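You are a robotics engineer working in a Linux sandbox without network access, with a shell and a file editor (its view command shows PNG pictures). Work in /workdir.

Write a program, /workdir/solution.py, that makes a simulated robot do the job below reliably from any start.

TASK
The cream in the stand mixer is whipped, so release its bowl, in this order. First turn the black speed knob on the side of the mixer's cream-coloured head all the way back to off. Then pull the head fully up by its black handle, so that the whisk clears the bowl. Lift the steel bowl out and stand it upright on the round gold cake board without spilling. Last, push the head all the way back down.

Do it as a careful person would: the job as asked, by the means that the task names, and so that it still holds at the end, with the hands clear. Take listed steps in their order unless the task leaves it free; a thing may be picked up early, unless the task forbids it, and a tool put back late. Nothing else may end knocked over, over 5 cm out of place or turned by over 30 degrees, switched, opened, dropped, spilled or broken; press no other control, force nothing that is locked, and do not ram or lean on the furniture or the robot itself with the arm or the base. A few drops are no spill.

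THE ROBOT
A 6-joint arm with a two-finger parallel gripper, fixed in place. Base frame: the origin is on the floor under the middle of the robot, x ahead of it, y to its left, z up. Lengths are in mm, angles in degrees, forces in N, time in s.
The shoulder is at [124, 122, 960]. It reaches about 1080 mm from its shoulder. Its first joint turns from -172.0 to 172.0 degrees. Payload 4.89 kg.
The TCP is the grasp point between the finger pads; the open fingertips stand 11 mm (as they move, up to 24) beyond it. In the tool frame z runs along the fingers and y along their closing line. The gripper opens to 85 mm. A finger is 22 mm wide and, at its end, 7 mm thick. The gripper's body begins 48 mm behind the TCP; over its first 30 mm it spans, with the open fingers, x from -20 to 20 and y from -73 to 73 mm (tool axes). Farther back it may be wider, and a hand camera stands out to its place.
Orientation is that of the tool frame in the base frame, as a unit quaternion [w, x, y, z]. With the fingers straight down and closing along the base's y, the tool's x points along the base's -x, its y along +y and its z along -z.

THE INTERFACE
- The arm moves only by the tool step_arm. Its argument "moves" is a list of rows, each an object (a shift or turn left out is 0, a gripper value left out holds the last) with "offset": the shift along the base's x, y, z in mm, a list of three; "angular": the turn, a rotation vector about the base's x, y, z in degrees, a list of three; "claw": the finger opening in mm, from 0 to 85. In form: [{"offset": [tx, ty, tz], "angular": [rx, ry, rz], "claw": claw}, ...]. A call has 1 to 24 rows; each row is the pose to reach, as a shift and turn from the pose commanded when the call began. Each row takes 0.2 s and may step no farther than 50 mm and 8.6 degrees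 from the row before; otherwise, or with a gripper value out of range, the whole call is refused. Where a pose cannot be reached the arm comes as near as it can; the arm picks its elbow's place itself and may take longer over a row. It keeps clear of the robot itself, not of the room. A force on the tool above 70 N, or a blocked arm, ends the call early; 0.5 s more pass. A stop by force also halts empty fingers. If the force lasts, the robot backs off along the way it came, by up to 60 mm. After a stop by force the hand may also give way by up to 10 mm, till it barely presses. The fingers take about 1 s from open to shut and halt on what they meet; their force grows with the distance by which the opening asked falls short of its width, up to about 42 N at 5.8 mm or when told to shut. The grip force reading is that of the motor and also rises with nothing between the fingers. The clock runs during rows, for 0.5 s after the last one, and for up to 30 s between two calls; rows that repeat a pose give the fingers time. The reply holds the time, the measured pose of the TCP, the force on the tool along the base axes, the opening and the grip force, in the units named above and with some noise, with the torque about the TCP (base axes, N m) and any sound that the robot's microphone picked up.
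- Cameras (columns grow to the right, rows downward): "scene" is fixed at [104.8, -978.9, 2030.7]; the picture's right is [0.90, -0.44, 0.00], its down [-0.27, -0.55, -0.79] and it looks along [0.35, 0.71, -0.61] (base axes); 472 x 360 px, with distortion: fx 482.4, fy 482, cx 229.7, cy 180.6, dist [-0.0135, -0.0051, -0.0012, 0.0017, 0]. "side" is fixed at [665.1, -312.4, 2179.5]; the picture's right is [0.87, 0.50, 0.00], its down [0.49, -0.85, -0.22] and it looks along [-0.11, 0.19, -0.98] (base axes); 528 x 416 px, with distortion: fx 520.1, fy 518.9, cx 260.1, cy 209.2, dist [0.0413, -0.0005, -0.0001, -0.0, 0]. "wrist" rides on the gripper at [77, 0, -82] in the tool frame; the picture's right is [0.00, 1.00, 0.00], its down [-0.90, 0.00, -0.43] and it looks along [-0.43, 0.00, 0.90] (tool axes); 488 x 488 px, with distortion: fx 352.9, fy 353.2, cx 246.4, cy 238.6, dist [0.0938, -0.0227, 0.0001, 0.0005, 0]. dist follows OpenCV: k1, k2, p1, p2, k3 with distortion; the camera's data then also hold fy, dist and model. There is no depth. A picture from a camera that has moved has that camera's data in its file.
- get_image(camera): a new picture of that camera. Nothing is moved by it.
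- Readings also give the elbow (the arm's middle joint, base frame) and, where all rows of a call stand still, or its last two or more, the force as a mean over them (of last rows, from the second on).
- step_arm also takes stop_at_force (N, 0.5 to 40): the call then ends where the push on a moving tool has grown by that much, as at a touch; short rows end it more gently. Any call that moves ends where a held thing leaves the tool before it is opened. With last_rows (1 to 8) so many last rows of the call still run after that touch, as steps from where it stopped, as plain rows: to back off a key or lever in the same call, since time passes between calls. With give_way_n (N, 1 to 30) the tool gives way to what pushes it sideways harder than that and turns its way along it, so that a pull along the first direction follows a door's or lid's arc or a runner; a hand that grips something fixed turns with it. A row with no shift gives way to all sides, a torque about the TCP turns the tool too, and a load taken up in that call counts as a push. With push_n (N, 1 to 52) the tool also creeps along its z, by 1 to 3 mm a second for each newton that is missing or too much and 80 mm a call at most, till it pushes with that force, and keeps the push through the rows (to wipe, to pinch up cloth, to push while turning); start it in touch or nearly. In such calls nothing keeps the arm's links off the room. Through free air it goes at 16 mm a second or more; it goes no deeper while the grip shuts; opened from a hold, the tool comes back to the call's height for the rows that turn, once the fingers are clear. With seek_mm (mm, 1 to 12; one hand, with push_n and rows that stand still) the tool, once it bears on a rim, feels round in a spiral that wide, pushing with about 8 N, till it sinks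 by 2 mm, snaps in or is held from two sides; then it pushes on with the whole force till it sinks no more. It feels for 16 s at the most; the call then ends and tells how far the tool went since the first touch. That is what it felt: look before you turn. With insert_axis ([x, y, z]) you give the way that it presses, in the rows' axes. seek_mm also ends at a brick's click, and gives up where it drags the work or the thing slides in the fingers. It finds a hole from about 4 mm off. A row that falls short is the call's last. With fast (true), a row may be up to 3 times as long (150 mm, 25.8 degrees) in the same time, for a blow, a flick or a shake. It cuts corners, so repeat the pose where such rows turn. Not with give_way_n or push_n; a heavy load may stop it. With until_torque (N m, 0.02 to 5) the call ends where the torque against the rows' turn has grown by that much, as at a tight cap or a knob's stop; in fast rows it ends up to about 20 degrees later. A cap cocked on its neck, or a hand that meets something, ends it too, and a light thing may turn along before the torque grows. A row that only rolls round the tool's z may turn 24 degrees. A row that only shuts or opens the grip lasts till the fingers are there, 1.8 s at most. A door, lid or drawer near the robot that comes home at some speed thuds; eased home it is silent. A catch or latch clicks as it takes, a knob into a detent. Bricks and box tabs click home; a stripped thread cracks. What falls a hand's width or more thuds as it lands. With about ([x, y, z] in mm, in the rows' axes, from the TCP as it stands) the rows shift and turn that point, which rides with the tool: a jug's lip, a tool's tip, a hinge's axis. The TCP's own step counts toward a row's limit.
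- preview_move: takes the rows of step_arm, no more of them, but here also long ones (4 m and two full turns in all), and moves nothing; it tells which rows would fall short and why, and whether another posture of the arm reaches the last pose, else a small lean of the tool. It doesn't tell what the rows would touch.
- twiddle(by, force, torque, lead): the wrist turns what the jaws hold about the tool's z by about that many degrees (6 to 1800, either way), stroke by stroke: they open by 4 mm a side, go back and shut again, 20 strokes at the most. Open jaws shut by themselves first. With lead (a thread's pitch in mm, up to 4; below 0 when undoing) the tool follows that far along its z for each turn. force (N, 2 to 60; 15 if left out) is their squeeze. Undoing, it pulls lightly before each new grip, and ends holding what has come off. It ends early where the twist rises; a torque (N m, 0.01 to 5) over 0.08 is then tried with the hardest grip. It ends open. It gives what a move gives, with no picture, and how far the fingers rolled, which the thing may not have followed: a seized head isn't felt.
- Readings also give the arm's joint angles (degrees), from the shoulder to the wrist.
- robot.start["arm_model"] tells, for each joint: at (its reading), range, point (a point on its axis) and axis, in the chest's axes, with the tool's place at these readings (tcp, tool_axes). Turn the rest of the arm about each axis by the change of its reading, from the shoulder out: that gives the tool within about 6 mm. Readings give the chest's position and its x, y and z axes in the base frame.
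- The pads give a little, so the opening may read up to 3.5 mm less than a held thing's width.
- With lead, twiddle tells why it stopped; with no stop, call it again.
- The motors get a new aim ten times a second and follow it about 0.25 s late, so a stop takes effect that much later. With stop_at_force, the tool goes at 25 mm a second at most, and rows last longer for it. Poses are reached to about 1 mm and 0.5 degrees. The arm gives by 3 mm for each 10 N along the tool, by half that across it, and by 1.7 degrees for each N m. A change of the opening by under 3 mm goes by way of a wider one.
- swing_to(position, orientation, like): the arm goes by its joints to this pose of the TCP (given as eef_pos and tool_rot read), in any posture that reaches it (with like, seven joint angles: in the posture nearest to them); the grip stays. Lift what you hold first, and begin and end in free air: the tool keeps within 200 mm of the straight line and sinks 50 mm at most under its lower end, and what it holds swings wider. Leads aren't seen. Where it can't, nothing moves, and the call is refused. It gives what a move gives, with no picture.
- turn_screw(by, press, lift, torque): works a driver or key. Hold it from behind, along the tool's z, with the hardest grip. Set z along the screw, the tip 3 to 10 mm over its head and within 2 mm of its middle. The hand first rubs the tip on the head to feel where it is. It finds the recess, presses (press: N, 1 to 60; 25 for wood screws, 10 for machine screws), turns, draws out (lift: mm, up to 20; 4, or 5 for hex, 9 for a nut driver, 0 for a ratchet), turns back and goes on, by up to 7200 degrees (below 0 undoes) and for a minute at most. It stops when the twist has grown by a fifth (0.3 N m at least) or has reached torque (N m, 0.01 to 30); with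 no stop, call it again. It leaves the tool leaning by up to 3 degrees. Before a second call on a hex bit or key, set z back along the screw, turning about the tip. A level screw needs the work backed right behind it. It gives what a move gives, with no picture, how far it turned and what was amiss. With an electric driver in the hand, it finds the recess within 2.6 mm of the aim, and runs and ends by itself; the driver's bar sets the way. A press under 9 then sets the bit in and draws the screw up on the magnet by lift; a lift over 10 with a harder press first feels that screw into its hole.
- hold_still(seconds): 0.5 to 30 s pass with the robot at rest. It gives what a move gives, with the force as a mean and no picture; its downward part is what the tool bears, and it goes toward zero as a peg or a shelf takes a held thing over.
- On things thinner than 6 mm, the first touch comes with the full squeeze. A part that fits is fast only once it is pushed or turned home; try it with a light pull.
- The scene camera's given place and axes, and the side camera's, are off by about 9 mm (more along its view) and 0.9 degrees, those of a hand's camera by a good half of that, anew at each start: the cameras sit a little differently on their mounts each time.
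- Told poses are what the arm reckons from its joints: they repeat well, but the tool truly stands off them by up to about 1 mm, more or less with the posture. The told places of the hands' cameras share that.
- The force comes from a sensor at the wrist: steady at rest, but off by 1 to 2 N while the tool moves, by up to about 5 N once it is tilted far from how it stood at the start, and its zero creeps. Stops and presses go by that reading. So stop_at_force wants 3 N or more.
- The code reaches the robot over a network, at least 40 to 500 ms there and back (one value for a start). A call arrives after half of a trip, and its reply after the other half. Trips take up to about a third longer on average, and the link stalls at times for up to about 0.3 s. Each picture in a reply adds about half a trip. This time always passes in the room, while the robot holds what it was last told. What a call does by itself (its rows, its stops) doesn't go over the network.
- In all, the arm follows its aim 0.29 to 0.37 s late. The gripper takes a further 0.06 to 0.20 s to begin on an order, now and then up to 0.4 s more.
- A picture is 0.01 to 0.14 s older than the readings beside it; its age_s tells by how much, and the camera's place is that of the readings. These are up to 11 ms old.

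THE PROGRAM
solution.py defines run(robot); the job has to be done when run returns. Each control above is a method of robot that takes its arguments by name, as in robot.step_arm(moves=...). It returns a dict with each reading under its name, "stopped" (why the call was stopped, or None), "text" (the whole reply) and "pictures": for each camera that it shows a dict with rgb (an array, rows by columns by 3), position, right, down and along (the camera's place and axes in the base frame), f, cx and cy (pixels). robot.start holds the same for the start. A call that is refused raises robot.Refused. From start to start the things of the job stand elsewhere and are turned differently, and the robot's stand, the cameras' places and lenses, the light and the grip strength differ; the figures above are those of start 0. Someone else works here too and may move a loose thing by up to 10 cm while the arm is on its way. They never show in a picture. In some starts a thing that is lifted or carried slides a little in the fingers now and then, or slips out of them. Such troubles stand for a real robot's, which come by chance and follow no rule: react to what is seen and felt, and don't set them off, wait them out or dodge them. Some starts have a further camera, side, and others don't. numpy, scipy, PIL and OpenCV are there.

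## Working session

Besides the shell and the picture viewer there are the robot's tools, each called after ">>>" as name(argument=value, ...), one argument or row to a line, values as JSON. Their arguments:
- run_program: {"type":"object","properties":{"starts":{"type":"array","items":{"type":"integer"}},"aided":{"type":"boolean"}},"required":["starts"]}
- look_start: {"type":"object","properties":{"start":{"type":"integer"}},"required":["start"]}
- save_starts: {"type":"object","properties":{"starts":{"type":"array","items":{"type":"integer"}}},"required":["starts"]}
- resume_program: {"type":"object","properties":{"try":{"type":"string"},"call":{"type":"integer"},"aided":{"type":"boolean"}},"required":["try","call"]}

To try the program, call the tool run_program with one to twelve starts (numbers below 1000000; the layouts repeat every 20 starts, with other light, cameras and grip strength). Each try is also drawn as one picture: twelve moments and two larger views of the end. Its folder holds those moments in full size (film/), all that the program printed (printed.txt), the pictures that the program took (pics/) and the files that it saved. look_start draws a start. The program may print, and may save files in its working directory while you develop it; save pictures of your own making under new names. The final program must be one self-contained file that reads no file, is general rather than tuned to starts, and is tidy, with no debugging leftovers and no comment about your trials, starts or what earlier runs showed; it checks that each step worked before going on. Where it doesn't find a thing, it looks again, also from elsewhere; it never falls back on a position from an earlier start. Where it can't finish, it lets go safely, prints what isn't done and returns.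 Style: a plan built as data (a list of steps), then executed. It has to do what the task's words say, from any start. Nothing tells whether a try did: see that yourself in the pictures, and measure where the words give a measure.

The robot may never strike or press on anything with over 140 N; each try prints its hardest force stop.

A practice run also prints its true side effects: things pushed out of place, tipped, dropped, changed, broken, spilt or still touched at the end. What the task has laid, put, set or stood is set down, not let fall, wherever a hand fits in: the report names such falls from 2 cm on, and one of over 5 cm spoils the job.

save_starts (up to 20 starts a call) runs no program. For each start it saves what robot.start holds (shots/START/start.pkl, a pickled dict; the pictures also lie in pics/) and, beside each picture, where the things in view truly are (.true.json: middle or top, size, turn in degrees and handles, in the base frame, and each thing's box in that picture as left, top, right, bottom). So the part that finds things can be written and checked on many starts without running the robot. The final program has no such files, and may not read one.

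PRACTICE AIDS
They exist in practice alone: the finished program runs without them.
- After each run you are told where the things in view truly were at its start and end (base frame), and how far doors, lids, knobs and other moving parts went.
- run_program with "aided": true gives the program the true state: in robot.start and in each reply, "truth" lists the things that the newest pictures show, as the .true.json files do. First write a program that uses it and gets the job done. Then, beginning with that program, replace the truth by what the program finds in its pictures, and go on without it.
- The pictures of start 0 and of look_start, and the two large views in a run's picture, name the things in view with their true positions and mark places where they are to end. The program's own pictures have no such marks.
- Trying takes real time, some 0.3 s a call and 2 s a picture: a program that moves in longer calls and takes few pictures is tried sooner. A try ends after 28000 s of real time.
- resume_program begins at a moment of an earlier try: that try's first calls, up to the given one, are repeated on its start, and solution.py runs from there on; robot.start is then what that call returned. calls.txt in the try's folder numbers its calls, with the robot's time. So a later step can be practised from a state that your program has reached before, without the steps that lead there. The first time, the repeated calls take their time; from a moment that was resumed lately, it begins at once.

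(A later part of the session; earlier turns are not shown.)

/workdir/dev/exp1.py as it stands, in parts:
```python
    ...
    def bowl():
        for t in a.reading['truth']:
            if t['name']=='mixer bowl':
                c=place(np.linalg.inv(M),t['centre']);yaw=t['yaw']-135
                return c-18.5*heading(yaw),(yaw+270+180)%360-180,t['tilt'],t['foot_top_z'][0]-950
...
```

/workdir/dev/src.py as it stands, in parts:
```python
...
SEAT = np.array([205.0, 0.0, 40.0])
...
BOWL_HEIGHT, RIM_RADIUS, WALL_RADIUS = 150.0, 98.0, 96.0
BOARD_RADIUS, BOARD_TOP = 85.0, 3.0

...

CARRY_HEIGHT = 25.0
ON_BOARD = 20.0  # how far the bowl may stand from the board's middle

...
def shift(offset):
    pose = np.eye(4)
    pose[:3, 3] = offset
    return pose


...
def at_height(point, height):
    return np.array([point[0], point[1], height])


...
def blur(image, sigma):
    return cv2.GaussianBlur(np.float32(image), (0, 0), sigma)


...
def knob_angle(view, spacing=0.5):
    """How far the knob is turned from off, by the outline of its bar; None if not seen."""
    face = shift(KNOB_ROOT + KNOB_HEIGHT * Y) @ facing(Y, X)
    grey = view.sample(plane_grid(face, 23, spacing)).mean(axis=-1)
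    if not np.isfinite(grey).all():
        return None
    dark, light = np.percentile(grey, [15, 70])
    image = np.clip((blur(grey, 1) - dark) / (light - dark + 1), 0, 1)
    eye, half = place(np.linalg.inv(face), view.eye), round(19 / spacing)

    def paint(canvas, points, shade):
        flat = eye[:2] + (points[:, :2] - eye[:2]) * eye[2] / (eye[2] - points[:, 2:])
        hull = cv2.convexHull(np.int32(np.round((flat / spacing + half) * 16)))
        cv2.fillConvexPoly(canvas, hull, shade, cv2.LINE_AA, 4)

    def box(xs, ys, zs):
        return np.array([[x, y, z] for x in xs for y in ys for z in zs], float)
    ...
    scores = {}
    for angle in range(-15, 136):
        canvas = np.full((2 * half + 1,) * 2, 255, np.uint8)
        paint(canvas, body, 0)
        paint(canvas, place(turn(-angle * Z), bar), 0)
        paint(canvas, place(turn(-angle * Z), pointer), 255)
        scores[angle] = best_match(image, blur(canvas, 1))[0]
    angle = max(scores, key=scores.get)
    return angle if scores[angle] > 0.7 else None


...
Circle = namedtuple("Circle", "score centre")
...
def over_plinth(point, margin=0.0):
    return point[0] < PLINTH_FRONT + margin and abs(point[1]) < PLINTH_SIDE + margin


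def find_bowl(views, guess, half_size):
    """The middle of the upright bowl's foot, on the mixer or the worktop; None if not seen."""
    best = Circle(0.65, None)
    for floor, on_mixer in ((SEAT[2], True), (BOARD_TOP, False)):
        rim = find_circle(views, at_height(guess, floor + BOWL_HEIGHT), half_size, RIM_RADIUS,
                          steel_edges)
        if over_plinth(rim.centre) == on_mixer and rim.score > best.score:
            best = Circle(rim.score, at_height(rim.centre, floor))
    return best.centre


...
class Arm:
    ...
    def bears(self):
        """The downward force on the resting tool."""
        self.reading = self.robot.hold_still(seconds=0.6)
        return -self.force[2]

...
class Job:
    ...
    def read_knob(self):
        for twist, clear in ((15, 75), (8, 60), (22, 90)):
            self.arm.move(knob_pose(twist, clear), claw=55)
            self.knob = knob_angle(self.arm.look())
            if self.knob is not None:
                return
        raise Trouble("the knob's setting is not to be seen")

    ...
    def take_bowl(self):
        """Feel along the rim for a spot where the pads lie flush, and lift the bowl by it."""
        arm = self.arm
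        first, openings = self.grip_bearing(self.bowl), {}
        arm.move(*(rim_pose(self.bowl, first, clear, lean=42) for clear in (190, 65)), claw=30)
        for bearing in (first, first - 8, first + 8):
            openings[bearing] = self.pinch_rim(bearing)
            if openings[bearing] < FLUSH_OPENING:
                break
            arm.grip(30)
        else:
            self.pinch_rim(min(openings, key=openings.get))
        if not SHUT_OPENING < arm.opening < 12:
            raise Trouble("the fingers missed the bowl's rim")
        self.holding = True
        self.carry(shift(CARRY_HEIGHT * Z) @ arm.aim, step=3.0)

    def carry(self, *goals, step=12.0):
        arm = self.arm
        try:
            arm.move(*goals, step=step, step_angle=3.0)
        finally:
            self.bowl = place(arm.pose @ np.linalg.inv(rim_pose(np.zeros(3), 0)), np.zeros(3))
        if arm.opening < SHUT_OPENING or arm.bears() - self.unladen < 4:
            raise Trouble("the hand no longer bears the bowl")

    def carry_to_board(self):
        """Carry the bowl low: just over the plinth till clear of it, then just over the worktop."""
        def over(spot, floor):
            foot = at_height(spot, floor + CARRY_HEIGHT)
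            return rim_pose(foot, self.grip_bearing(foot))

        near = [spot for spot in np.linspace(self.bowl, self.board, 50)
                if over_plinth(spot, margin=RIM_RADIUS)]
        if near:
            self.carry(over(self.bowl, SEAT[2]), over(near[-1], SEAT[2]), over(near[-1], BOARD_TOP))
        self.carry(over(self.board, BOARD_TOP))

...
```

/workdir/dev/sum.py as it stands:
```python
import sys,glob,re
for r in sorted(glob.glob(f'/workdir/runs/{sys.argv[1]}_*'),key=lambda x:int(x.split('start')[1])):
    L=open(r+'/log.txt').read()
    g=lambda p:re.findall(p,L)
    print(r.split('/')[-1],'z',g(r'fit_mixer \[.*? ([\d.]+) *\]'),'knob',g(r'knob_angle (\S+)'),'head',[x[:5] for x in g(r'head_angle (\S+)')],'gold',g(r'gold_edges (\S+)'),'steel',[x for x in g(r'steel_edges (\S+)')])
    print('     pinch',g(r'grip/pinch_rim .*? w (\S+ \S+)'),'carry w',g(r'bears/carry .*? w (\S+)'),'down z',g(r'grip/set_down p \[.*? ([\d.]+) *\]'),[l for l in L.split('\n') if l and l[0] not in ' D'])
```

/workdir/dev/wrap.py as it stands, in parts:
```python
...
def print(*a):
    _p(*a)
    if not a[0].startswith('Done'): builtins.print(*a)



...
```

```bash
cd /workdir/dev; python3 - <<'E'
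import glob,re
for r in sorted(glob.glob('../runs/009*')):
    L=open(r+'/log.txt').read();f=lambda t:[float(x) for x in re.findall(t+r' p \[.*?\] F \[.*? *(\S+) *\] T',L)]
    z=f('bears/pinch_rim')[-1];print(r[-2:],[round(z-x,1) for x in f('bears/carry')],[round(z-x,1) for x in f('bears/set_down')],[round(z-x,1) for x in f('grip/set_down')])
s=open('src.py').read()
s=s.replace("""    if not np.isfinite(grey).all():
        return None
    dark, light = np.percentile(grey, [15, 70])
    image = np.clip((blur(grey, 1) - dark) / (light - dark + 1), 0, 1)
""","""    if np.isfinite(grey).mean() < 0.9:
        return None
    dark, light = np.nanpercentile(grey, [15, 70])
    image = np.clip((blur(np.nan_to_num(grey, nan=dark), 1) - dark) / (light - dark + 1), 0, 1)
""")
s=s.replace("scores[angle] > 0.7","scores[angle] > 0.8").replace("((15, 75), (8, 60), (22, 90))","((15, 100), (8, 90), (22, 110))")
s=s.replace("CARRY_HEIGHT = 25.0\n","CARRY_HIGH, CARRY_LOW = 65.0, 40.0  # the bowl's foot over the worktop: at the plinth, elsewhere\n")
s=s.replace("""        self.carry(shift(CARRY_HEIGHT * Z) @ arm.aim, step=3.0)
""","""        height = CARRY_HIGH if over_plinth(self.bowl) else CARRY_LOW
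        self.carry(shift((height - self.bowl[2]) * Z) @ arm.aim, step=3.0)
""")
s=s.replace("""        def over(spot, floor):
            foot = at_height(spot, floor + CARRY_HEIGHT)
""","""        def over(spot, height):
            foot = at_height(spot, height)
""").replace("""            self.carry(over(self.bowl, SEAT[2]), over(near[-1], SEAT[2]), over(near[-1], BOARD_TOP))
        self.carry(over(self.board, BOARD_TOP))""","""            self.carry(over(near[0], CARRY_HIGH), over(near[-1], CARRY_HIGH),
                       over(near[-1], CARRY_LOW))
        self.carry(over(self.board, CARRY_LOW))""")
s=s.replace("arm.bears() - self.unladen < 4","arm.bears() - self.unladen < 0.7 * BOWL_WEIGHT")
s=s.replace("BOARD_RADIUS, BOARD_TOP =","BOWL_WEIGHT = 8.0  # N, with the cream\nBOARD_RADIUS, BOARD_TOP =")
s=s.replace("Circle(0.65, None)","Circle(0.7, None)")
open('src.py','w').write(s)
E
sed -i "s/\[x\[:5\] for x in g(r'head_angle (\\\\S+)')\]/[x if x=='None' else round(float(x),1) for x in g(r'head_angle (\\\\S+)')]/" sum.py; grep -c "round(float" sum.py; python3 mock.py 2>&1 | grep -v "{}"; cat src.py wrap.py > ../solution.py
```

```text
26 [7.4, 5.2, 5.6] [5.9, 2.3, 0.5] [0.3]
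29 [10.1, 8.8, 9.2] [6.9, -0.6] [0.9]
30 [8.3, 8.6, 7.6] [7.5, 0.3] [0.2]
31 [8.1, 8.4, 7.8] [6.4, 1.4] [-0.4]
32 [8.2, 8.0, 8.3] [8.0, 1.1] [-0.2]
33 [9.0, 8.3, 9.0] [8.9, 1.9] [0.9]
34 [9.3, 8.9, 8.1] [8.7, 1.5] [0.2]
35 [9.5, 8.8, 8.9] [7.4, 2.4, -2.6] [1.4]
36 [9.3, 8.2, 8.7] [8.1, 2.4, -2.8] [0.0]
37 [8.5, 8.0, 8.3] [7.4, 0.3] [0.0]
38 [7.7, 7.7, 7.8] [6.6, 0.0] [-0.8]
39 [8.4, 8.2, 8.0] [6.9, 0.6] [-0.3]
1
131.4
locate_mixer {'elbow': (14, 18), 'q0': (-68, 18)}
switch_off {'head': (-4, 10), 'q0': (-72, 10)}
read_knob {'mw': (49, 3), 'q0': (-74, 10)}
knob_is_off {'q0': (-74, 10)}
raise_head {'head': (30, 10), 'q0': (-68, 10)}
read_head {'head': (45, 10)}
survey_bowl {'beater': (59, 10), 'q0': (-68, 10)}
take_bowl {'beater': (14, 10)}
pinch_rim {'beater': (20, 10)}
carry_to_board {'beater': (14, 10), 'arm-beater': (36, 11)}
set_down {'arm-beater': (51, 11)}
```

>>> run_program(
  starts=[40,41,42,43,44,45,46,47,48,49,50,51],
)

```text
start 40: the program ran to its end; ended at 164 s after 80 calls; force stops 0; side effects: none; picture: runs/010_start40/film.png
truly, at the start (base frame, mm): stand mixer speed dial middle [630.0, -407.0, 1198.0], turned to 40.0 degrees (shut 0.0, open 120.0); stand mixer head middle [629.0, -303.0, 1196.0], turned to -0.0 degrees (shut 0.0, open 50.0); mixer bowl middle [558.0, -259.0, 1026.0], turned -135.0 degrees; cake board middle [718.0, 133.0, 911.0], turned 180.0 degrees
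truly, at the end (base frame, mm): stand mixer speed dial middle [630.0, -407.0, 1198.0], turned to 0.0 degrees (shut 0.0, open 120.0); stand mixer head middle [629.0, -303.0, 1196.0], turned to -0.0 degrees (shut 0.0, open 50.0); mixer bowl middle [706.0, 121.0, 988.0], turned -134.0 degrees; cake board middle [718.0, 133.0, 911.0], turned 180.0 degrees; stand mixer beater middle [571.0, -246.0, 1041.0], turned to 11686.4 degrees (shut 0.0, open 180.0)
truly, parts that move: stand mixer speed dial turns from 0 (shut) to 120 (open) degrees: 40 at the start, -0 to 40 on the way, 0 at the end; stand mixer head turns from 0 (shut) to 50 (open) degrees: -0 at the start, -0 to 50 on the way, -0 at the end; stand mixer beater turns from 0 (shut) to 180 (open) degrees: 5386.2 at the start, 5386.2 to 11686.4 on the way, 11686.4 at the end; microwave door turns from 0 (shut) to 100 (open) degrees: 0 at the start, 0 to 0 on the way, 0 at the end; top prep counter drawer slides from 0 (shut) to 475 (open) mm: 0 at the start, 0 to 0 on the way, 0 at the end; colouring pump slides from 0 (shut) to 13 (open) mm: -0 at the start, -0 to -0 on the way, -0 at the end; second prep counter drawer slides from 0 (shut) to 475 (open) mm: 0 at the start, 0 to 0 on the way, 0 at the end
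cameras ['scene', 'wrist', 'side']

start 41: the program ran to its end; ended at 146 s after 78 calls; force stops 0; side effects: none; picture: runs/010_start41/film.png
truly, at the start (base frame, mm): stand mixer speed dial middle [700.0, -407.0, 1198.0], turned to 40.0 degrees (shut 0.0, open 120.0); stand mixer head middle [699.0, -303.0, 1196.0], turned to -0.0 degrees (shut 0.0, open 50.0); mixer bowl middle [629.0, -259.0, 1026.0], turned -135.0 degrees; cake board middle [806.0, 49.0, 911.0], turned -177.0 degrees
truly, at the end (base frame, mm): stand mixer speed dial middle [700.0, -407.0, 1198.0], turned to 0.0 degrees (shut 0.0, open 120.0); stand mixer head middle [699.0, -303.0, 1196.0], turned to -0.0 degrees (shut 0.0, open 50.0); mixer bowl middle [793.0, 39.0, 988.0], turned -135.0 degrees; cake board middle [806.0, 49.0, 911.0], turned -177.0 degrees; stand mixer beater middle [642.0, -246.0, 1041.0], turned to 10548.8 degrees (shut 0.0, open 180.0)
truly, parts that move: stand mixer speed dial turns from 0 (shut) to 120 (open) degrees: 40 at the start, -0 to 40 on the way, 0 at the end; stand mixer head turns from 0 (shut) to 50 (open) degrees: -0 at the start, -0 to 50 on the way, -0 at the end; stand mixer beater turns from 0 (shut) to 180 (open) degrees: 5353.8 at the start, 5353.8 to 10548.8 on the way, 10548.8 at the end; microwave door turns from 0 (shut) to 100 (open) degrees: 0 at the start, 0 to 0 on the way, 0 at the end; colouring pump slides from 0 (shut) to 13 (open) mm: -0 at the start, -0 to -0 on the way, -0 at the end
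cameras ['scene', 'wrist', 'side']

start 42: the program ran to its end; ended at 163 s after 78 calls; force stops 0; side effects: none; picture: runs/010_start42/film.png
truly, at the start (base frame, mm): stand mixer speed dial middle [630.0, -407.0, 1198.0], turned to 40.0 degrees (shut 0.0, open 120.0); stand mixer head middle [629.0, -303.0, 1196.0], turned to -0.0 degrees (shut 0.0, open 50.0); mixer bowl middle [558.0, -259.0, 1026.0], turned -135.0 degrees; cake board middle [745.0, 98.0, 911.0], turned -12.0 degrees
truly, at the end (base frame, mm): stand mixer speed dial middle [630.0, -407.0, 1198.0], turned to 0.1 degrees (shut 0.0, open 120.0); stand mixer head middle [629.0, -303.0, 1196.0], turned to -0.0 degrees (shut 0.0, open 50.0); mixer bowl middle [731.0, 81.0, 988.0], turned -134.0 degrees; cake board middle [745.0, 98.0, 911.0], turned -12.0 degrees; stand mixer beater middle [571.0, -246.0, 1041.0], turned to 11672.0 degrees (shut 0.0, open 180.0)
truly, parts that move: stand mixer speed dial turns from 0 (shut) to 120 (open) degrees: 40 at the start, 0.1 to 40 on the way, 0.1 at the end; stand mixer head turns from 0 (shut) to 50 (open) degrees: -0 at the start, -0 to 50 on the way, -0 at the end; stand mixer beater turns from 0 (shut) to 180 (open) degrees: 5674.2 at the start, 5674.2 to 11672 on the way, 11672 at the end; microwave door turns from 0 (shut) to 100 (open) degrees: 0 at the start, 0 to 0 on the way, 0 at the end; top prep counter drawer slides from 0 (shut) to 475 (open) mm: 0 at the start, 0 to 0 on the way, 0 at the end; colouring pump slides from 0 (shut) to 13 (open) mm: -0 at the start, -0 to -0 on the way, -0 at the end; second prep counter drawer slides from 0 (shut) to 475 (open) mm: 0 at the start, 0 to 0 on the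 way, 0 at the end
cameras ['scene', 'wrist', 'side']

start 43: the program ran to its end; ended at 145 s after 78 calls; force stops 0; side effects: none; picture: runs/010_start43/film.png
truly, at the start (base frame, mm): stand mixer speed dial middle [700.0, -407.0, 1198.0], turned to 40.0 degrees (shut 0.0, open 120.0); stand mixer head middle [699.0, -303.0, 1196.0], turned to -0.0 degrees (shut 0.0, open 50.0); mixer bowl middle [629.0, -259.0, 1026.0], turned -135.0 degrees; cake board middle [856.0, 59.0, 911.0], turned -20.0 degrees
truly, at the end (base frame, mm): stand mixer speed dial middle [700.0, -407.0, 1198.0], turned to 0.0 degrees (shut 0.0, open 120.0); stand mixer head middle [699.0, -303.0, 1196.0], turned to -0.0 degrees (shut 0.0, open 50.0); mixer bowl middle [843.0, 46.0, 988.0], turned -134.0 degrees; cake board middle [856.0, 59.0, 911.0], turned -20.0 degrees; stand mixer beater middle [642.0, -246.0, 1041.0], turned to 10210.4 degrees (shut 0.0, open 180.0)
truly, parts that move: stand mixer speed dial turns from 0 (shut) to 120 (open) degrees: 40 at the start, -0 to 40 on the way, 0 at the end; stand mixer head turns from 0 (shut) to 50 (open) degrees: -0 at the start, -0 to 50 on the way, -0 at the end; stand mixer beater turns from 0 (shut) to 180 (open) degrees: 5109 at the start, 5109 to 10210.4 on the way, 10210.4 at the end; microwave door turns from 0 (shut) to 100 (open) degrees: 0 at the start, 0 to 0 on the way, 0 at the end; top prep counter drawer slides from 0 (shut) to 475 (open) mm: 0 at the start, 0 to 0 on the way, 0 at the end; colouring pump slides from 0 (shut) to 13 (open) mm: -0 at the start, -0 to -0 on the way, -0 at the end; second prep counter drawer slides from 0 (shut) to 475 (open) mm: 0 at the start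, 0 to 0 on the way, 0 at the end
cameras ['scene', 'wrist', 'side']

start 44: the program ran to its end; ended at 146 s after 78 calls; force stops 0; side effects: none; picture: runs/010_start44/film.png
truly, at the start (base frame, mm): stand mixer speed dial middle [665.0, -372.0, 1198.0], turned to 40.0 degrees (shut 0.0, open 120.0); stand mixer head middle [664.0, -268.0, 1196.0], turned to -0.0 degrees (shut 0.0, open 50.0); mixer bowl middle [594.0, -224.0, 1026.0], turned -135.0 degrees; cake board middle [864.0, 61.0, 911.0], turned 25.0 degrees
truly, at the end (base frame, mm): stand mixer speed dial middle [665.0, -372.0, 1198.0], turned to 0.0 degrees (shut 0.0, open 120.0); stand mixer head middle [664.0, -268.0, 1196.0], turned to -0.0 degrees (shut 0.0, open 50.0); mixer bowl middle [850.0, 47.0, 988.0], turned -131.0 degrees; cake board middle [864.0, 61.0, 911.0], turned 25.0 degrees; stand mixer beater middle [607.0, -211.0, 1041.0], turned to 10649.6 degrees (shut 0.0, open 180.0)
truly, parts that move: stand mixer speed dial turns from 0 (shut) to 120 (open) degrees: 40 at the start, -0 to 40 on the way, 0 at the end; stand mixer head turns from 0 (shut) to 50 (open) degrees: -0 at the start, -0 to 50 on the way, -0 at the end; stand mixer beater turns from 0 (shut) to 180 (open) degrees: 5379 at the start, 5379 to 10649.6 on the way, 10649.6 at the end; microwave door turns from 0 (shut) to 100 (open) degrees: 0 at the start, 0 to 0 on the way, 0 at the end; top prep counter drawer slides from 0 (shut) to 475 (open) mm: 0 at the start, 0 to 0 on the way, 0 at the end; colouring pump slides from 0 (shut) to 13 (open) mm: -0 at the start, -0 to -0 on the way, -0 at the end
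cameras ['scene', 'wrist', 'side']

start 45: the program ran to its end; ended at 158 s after 79 calls; force stops 0; side effects: none; picture: runs/010_start45/film.png
truly, at the start (base frame, mm): stand mixer speed dial middle [700.0, -407.0, 1198.0], turned to 40.0 degrees (shut 0.0, open 120.0); stand mixer head middle [699.0, -303.0, 1196.0], turned to -0.0 degrees (shut 0.0, open 50.0); mixer bowl middle [629.0, -259.0, 1026.0], turned -135.0 degrees; cake board middle [875.0, 91.0, 911.0], turned -19.0 degrees
truly, at the end (base frame, mm): stand mixer speed dial middle [700.0, -407.0, 1198.0], turned to 0.0 degrees (shut 0.0, open 120.0); stand mixer head middle [699.0, -303.0, 1196.0], turned to -0.0 degrees (shut 0.0, open 50.0); mixer bowl middle [864.0, 74.0, 988.0], turned -123.0 degrees; cake board middle [875.0, 90.0, 911.0], turned -19.0 degrees; stand mixer beater middle [642.0, -246.0, 1041.0], turned to 11434.4 degrees (shut 0.0, open 180.0)
truly, parts that move: stand mixer speed dial turns from 0 (shut) to 120 (open) degrees: 40 at the start, -0 to 40 on the way, 0 at the end; stand mixer head turns from 0 (shut) to 50 (open) degrees: -0 at the start, -0 to 50 on the way, -0 at the end; stand mixer beater turns from 0 (shut) to 180 (open) degrees: 5839.8 at the start, 5839.8 to 11434.4 on the way, 11434.4 at the end; microwave door turns from 0 (shut) to 100 (open) degrees: 0 at the start, 0 to 0 on the way, 0 at the end; colouring pump slides from 0 (shut) to 13 (open) mm: -0 at the start, -0 to -0 on the way, -0 at the end
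cameras ['scene', 'wrist', 'side']

start 46: the program ran to its end; ended at 156 s after 80 calls; force stops 0; side effects: none; picture: runs/010_start46/film.png
truly, at the start (base frame, mm): stand mixer speed dial middle [736.0, -372.0, 1198.0], turned to 40.0 degrees (shut 0.0, open 120.0); stand mixer head middle [735.0, -268.0, 1196.0], turned to -0.0 degrees (shut 0.0, open 50.0); mixer bowl middle [664.0, -224.0, 1026.0], turned -135.0 degrees; cake board middle [822.0, 37.0, 911.0], turned 59.0 degrees
truly, at the end (base frame, mm): stand mixer speed dial middle [736.0, -372.0, 1198.0], turned to 0.0 degrees (shut 0.0, open 120.0); stand mixer head middle [735.0, -268.0, 1196.0], turned to -0.0 degrees (shut 0.0, open 50.0); mixer bowl middle [808.0, 22.0, 988.0], turned -135.0 degrees; cake board middle [822.0, 37.0, 911.0], turned 59.0 degrees; stand mixer beater middle [678.0, -211.0, 1041.0], turned to 10937.6 degrees (shut 0.0, open 180.0)
truly, parts that move: stand mixer speed dial turns from 0 (shut) to 120 (open) degrees: 40 at the start, -0 to 40 on the way, 0 at the end; stand mixer head turns from 0 (shut) to 50 (open) degrees: -0 at the start, -0 to 50 on the way, -0 at the end; stand mixer beater turns from 0 (shut) to 180 (open) degrees: 5447.4 at the start, 5447.4 to 10937.6 on the way, 10937.6 at the end; microwave door turns from 0 (shut) to 100 (open) degrees: 0 at the start, 0 to 0 on the way, 0 at the end; colouring pump slides from 0 (shut) to 13 (open) mm: -0 at the start, -0 to -0 on the way, -0 at the end
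cameras ['scene', 'wrist', 'side']

start 47: the program ran to its end; ended at 194 s after 96 calls; force stops 0; side effects: none; picture: runs/010_start47/film.png
truly, at the start (base frame, mm): stand mixer speed dial middle [665.0, -301.0, 1198.0], turned to 40.0 degrees (shut 0.0, open 120.0); stand mixer head middle [664.0, -197.0, 1196.0], turned to -0.0 degrees (shut 0.0, open 50.0); mixer bowl middle [594.0, -153.0, 1026.0], turned -135.0 degrees; cake board middle [800.0, 282.0, 911.0], turned 130.0 degrees
truly, at the end (base frame, mm): stand mixer speed dial middle [665.0, -301.0, 1198.0], turned to 0.0 degrees (shut 0.0, open 120.0); stand mixer head middle [664.0, -197.0, 1196.0], turned to -0.0 degrees (shut 0.0, open 50.0); mixer bowl middle [794.0, 263.0, 988.0], turned -116.0 degrees; cake board middle [800.0, 282.0, 911.0], turned 130.0 degrees; stand mixer beater middle [607.0, -140.0, 1041.0], turned to 11052.8 degrees (shut 0.0, open 180.0)
truly, parts that move: stand mixer speed dial turns from 0 (shut) to 120 (open) degrees: 40 at the start, -0 to 40 on the way, 0 at the end; stand mixer head turns from 0 (shut) to 50 (open) degrees: -0 at the start, -0 to 50 on the way, -0 at the end; stand mixer beater turns from 0 (shut) to 180 (open) degrees: 5235 at the start, 5235 to 11052.8 on the way, 11052.8 at the end; microwave door turns from 0 (shut) to 100 (open) degrees: 0 at the start, 0 to 0 on the way, 0 at the end; top prep counter drawer slides from 0 (shut) to 475 (open) mm: 0 at the start, 0 to 0 on the way, 0 at the end; colouring pump slides from 0 (shut) to 13 (open) mm: -0 at the start, -0 to -0 on the way, -0 at the end
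cameras ['scene', 'wrist', 'side']
stand the bowl on the cake board: the hand no longer bears the bowl

start 48: the program ran to its end; ended at 151 s after 78 calls; force stops 0; side effects: none; picture: runs/010_start48/film.png
truly, at the start (base frame, mm): stand mixer speed dial middle [665.0, -372.0, 1198.0], turned to 40.0 degrees (shut 0.0, open 120.0); stand mixer head middle [664.0, -268.0, 1196.0], turned to -0.0 degrees (shut 0.0, open 50.0); mixer bowl middle [594.0, -224.0, 1026.0], turned -135.0 degrees; cake board middle [773.0, 23.0, 911.0], turned 147.0 degrees
truly, at the end (base frame, mm): stand mixer speed dial middle [665.0, -372.0, 1198.0], turned to 0.0 degrees (shut 0.0, open 120.0); stand mixer head middle [664.0, -268.0, 1196.0], turned to -0.0 degrees (shut 0.0, open 50.0); mixer bowl middle [759.0, 12.0, 988.0], turned -135.0 degrees; cake board middle [773.0, 23.0, 911.0], turned 147.0 degrees; stand mixer beater middle [607.0, -211.0, 1041.0], turned to 10851.2 degrees (shut 0.0, open 180.0)
truly, parts that move: stand mixer speed dial turns from 0 (shut) to 120 (open) degrees: 40 at the start, -0 to 40 on the way, 0 at the end; stand mixer head turns from 0 (shut) to 50 (open) degrees: -0 at the start, -0 to 50 on the way, -0 at the end; stand mixer beater turns from 0 (shut) to 180 (open) degrees: 5292.6 at the start, 5292.6 to 10851.2 on the way, 10851.2 at the end; microwave door turns from 0 (shut) to 100 (open) degrees: 0 at the start, 0 to 0 on the way, 0 at the end; colouring pump slides from 0 (shut) to 13 (open) mm: -0 at the start, -0 to -0 on the way, -0 at the end
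cameras ['scene', 'wrist', 'side']

start 49: the program ran to its end; ended at 165 s after 78 calls; force stops 0; side effects: none; picture: runs/010_start49/film.png
truly, at the start (base frame, mm): stand mixer speed dial middle [700.0, -407.0, 1198.0], turned to 40.0 degrees (shut 0.0, open 120.0); stand mixer head middle [699.0, -303.0, 1196.0], turned to -0.0 degrees (shut 0.0, open 50.0); mixer bowl middle [629.0, -259.0, 1026.0], turned -135.0 degrees; cake board middle [888.0, -10.0, 911.0], turned 66.0 degrees
truly, at the end (base frame, mm): stand mixer speed dial middle [700.0, -407.0, 1198.0], turned to 0.0 degrees (shut 0.0, open 120.0); stand mixer head middle [699.0, -303.0, 1196.0], turned to -0.0 degrees (shut 0.0, open 50.0); mixer bowl middle [875.0, -23.0, 988.0], turned -130.0 degrees; cake board middle [888.0, -10.0, 911.0], turned 66.0 degrees; stand mixer beater middle [642.0, -246.0, 1041.0], turned to 11974.4 degrees (shut 0.0, open 180.0)
truly, parts that move: stand mixer speed dial turns from 0 (shut) to 120 (open) degrees: 40 at the start, -0 to 40 on the way, 0 at the end; stand mixer head turns from 0 (shut) to 50 (open) degrees: -0 at the start, -0 to 50 on the way, -0 at the end; stand mixer beater turns from 0 (shut) to 180 (open) degrees: 5688.6 at the start, 5688.6 to 11974.4 on the way, 11974.4 at the end; microwave door turns from 0 (shut) to 100 (open) degrees: 0 at the start, 0 to 0 on the way, 0 at the end; colouring pump slides from 0 (shut) to 13 (open) mm: -0 at the start, -0 to -0 on the way, -0 at the end
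cameras ['scene', 'wrist', 'side']

start 50: the program ran to its end; ended at 147 s after 78 calls; force stops 0; side effects: none; picture: runs/010_start50/film.png
truly, at the start (base frame, mm): stand mixer speed dial middle [594.0, -372.0, 1198.0], turned to 40.0 degrees (shut 0.0, open 120.0); stand mixer head middle [593.0, -268.0, 1196.0], turned to -0.0 degrees (shut 0.0, open 50.0); mixer bowl middle [523.0, -224.0, 1026.0], turned -135.0 degrees; cake board middle [672.0, 18.0, 911.0], turned 47.0 degrees
truly, at the end (base frame, mm): stand mixer speed dial middle [594.0, -372.0, 1198.0], turned to 0.0 degrees (shut 0.0, open 120.0); stand mixer head middle [593.0, -268.0, 1196.0], turned to -0.0 degrees (shut 0.0, open 50.0); mixer bowl middle [660.0, 1.0, 988.0], turned -134.0 degrees; cake board middle [672.0, 18.0, 911.0], turned 47.0 degrees; stand mixer beater middle [536.0, -211.0, 1041.0], turned to 10404.9 degrees (shut 0.0, open 180.0)
truly, parts that move: stand mixer speed dial turns from 0 (shut) to 120 (open) degrees: 40 at the start, -0 to 40 on the way, 0 at the end; stand mixer head turns from 0 (shut) to 50 (open) degrees: -0 at the start, -0 to 50 on the way, -0 at the end; stand mixer beater turns from 0 (shut) to 180 (open) degrees: 5127 at the start, 5127 to 10404.9 on the way, 10404.9 at the end; microwave door turns from 0 (shut) to 100 (open) degrees: 0 at the start, 0 to 0 on the way, 0 at the end; colouring pump slides from 0 (shut) to 13 (open) mm: -0 at the start, -0 to -0 on the way, -0 at the end
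cameras ['scene', 'wrist', 'side']

start 51: the program ran to its end; ended at 196 s after 79 calls; force stops 0; side effects: none; picture: runs/010_start51/film.png
truly, at the start (base frame, mm): stand mixer speed dial middle [665.0, -372.0, 1198.0], turned to 40.0 degrees (shut 0.0, open 120.0); stand mixer head middle [664.0, -268.0, 1196.0], turned to -0.0 degrees (shut 0.0, open 50.0); mixer bowl middle [594.0, -224.0, 1026.0], turned -135.0 degrees; cake board middle [916.0, 77.0, 911.0], turned 29.0 degrees
truly, at the end (base frame, mm): stand mixer speed dial middle [665.0, -372.0, 1198.0], turned to 0.0 degrees (shut 0.0, open 120.0); stand mixer head middle [664.0, -268.0, 1196.0], turned to -0.0 degrees (shut 0.0, open 50.0); mixer bowl middle [910.0, 56.0, 988.0], turned -110.0 degrees; cake board middle [916.0, 77.0, 911.0], turned 29.0 degrees; stand mixer beater middle [607.0, -211.0, 1041.0], turned to 13356.8 degrees (shut 0.0, open 180.0)
truly, parts that move: stand mixer speed dial turns from 0 (shut) to 120 (open) degrees: 40 at the start, -0 to 40 on the way, 0 at the end; stand mixer head turns from 0 (shut) to 50 (open) degrees: -0 at the start, -0 to 50 on the way, -0 at the end; stand mixer beater turns from 0 (shut) to 180 (open) degrees: 5922.6 at the start, 5922.6 to 13356.8 on the way, 13356.8 at the end; microwave door turns from 0 (shut) to 100 (open) degrees: 0 at the start, 0 to 0 on the way, 0 at the end; colouring pump slides from 0 (shut) to 13 (open) mm: -0 at the start, -0 to -0 on the way, -0 at the end
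cameras ['scene', 'wrist', 'side']
```

```bash
cd /workdir/dev; python3 sum.py 010
```

```text
010_start40 z ['909.4'] knob ['42', '1'] head [0.2, 49.9, 49.9, 0.2] gold ['0.94', '0.07', '0.42'] steel ['0.93', '0.53', '0.37', '0.95']
     pinch ['4.0 28.7'] carry w ['4.7', '4.7', '4.7'] down z ['136.7'] []
010_start41 z ['909.3'] knob ['43', '1'] head [-0.0, 50.0, 49.8, 0.2] gold ['0.93', '0.09', '0.41'] steel ['0.92', '0.46', '0.36', '0.92']
     pinch ['3.6 27.7'] carry w ['4.3', '4.3', '4.3'] down z ['137.2'] []
010_start42 z ['910.2'] knob ['42', '2'] head [0.2, 49.8, 49.9, 0.3] gold ['0.94', '0.11', '0.43'] steel ['0.93', '0.56', '0.37', '0.95']
     pinch ['3.2 36.6'] carry w ['3.2', '3.2', '3.2'] down z ['135.1'] []
010_start43 z ['910.8'] knob ['44', '1'] head [-0.0, 49.8, 49.7, -0.1] gold ['0.93', '0.11', '0.43'] steel ['0.93', '0.55', '0.38', '0.93']
     pinch ['3.7 32.2'] carry w ['3.9', '3.9', '3.9'] down z ['137.1'] []
010_start44 z ['909.5'] knob ['43', '2'] head [0.1, 49.9, 49.8, 0.1] gold ['0.96', '0.11', '0.43'] steel ['0.94', '0.53', '0.33', '0.92']
     pinch ['3.6 19.9'] carry w ['4.8', '4.8', '4.8'] down z ['137.5'] []
010_start45 z ['911.2'] knob ['42', '1'] head [-0.2, 49.7, 49.7, -0.2] gold ['0.93', '0.09', '0.41'] steel ['0.92', '0.52', '0.36', '0.91']
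     pinch ['3.5 28.9'] carry w ['3.8', '3.8', '3.8'] down z ['136.2'] []
010_start46 z ['910.3'] knob ['43', '1'] head [0.1, 50.0, 49.9, 0.1] gold ['0.95', '0.11', '0.42'] steel ['0.92', '0.56', '0.38', '0.93']
     pinch ['3.4 32.8'] carry w ['3.4', '4.2', '4.2'] down z ['135.2'] []
010_start47 z ['911.5'] knob ['43', '1'] head [-0.1, 49.7, 49.6, -0.1] gold ['0.91', '0.09', '0.43'] steel ['0.92', '0.57', '0.33', '0.91', '0.42', '0.93']
     pinch ['3.6 25.0', '3.2 23.9'] carry w ['4.3', '3.6', '3.6', '3.6', '3.6'] down z ['164.3', '139.3'] ['stand the bowl on the cake board: the hand no longer bears the bowl']
010_start48 z ['912.2'] knob ['43', '2'] head [-0.3, 49.9, 49.8, -0.3] gold ['0.95', '0.09', '0.4'] steel ['0.92', '0.51', '0.36', '0.93']
     pinch ['3.6 23.4'] carry w ['4.4', '4.4', '4.4'] down z ['136.5'] []
010_start49 z ['911.2'] knob ['43', '1'] head [-0.1, 49.8, 49.8, -0.1] gold ['0.91', '0.1', '0.43'] steel ['0.92', '0.47', '0.39', '0.93']
     pinch ['3.4 25.6'] carry w ['4.6', '4.6', '4.6'] down z ['137.1'] []
010_start50 z ['911.7'] knob ['42', '1'] head [-0.1, 49.7, 49.7, -0.1] gold ['0.94', '0.12', '0.43'] steel ['0.93', '0.53', '0.34', '0.93']
     pinch ['3.2 41.1'] carry w ['3.6', '3.6', '3.6'] down z ['135.6'] []
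010_start51 z ['910.7'] knob ['43', '1'] head [0.0, 49.8, 49.7, 0.0] gold ['0.9', '0.1', '0.43'] steel ['0.94', '0.55', '0.37', '0.91']
     pinch ['3.2 38.3'] carry w ['3.6', '3.6', '3.6'] down z ['134.9'] []
```

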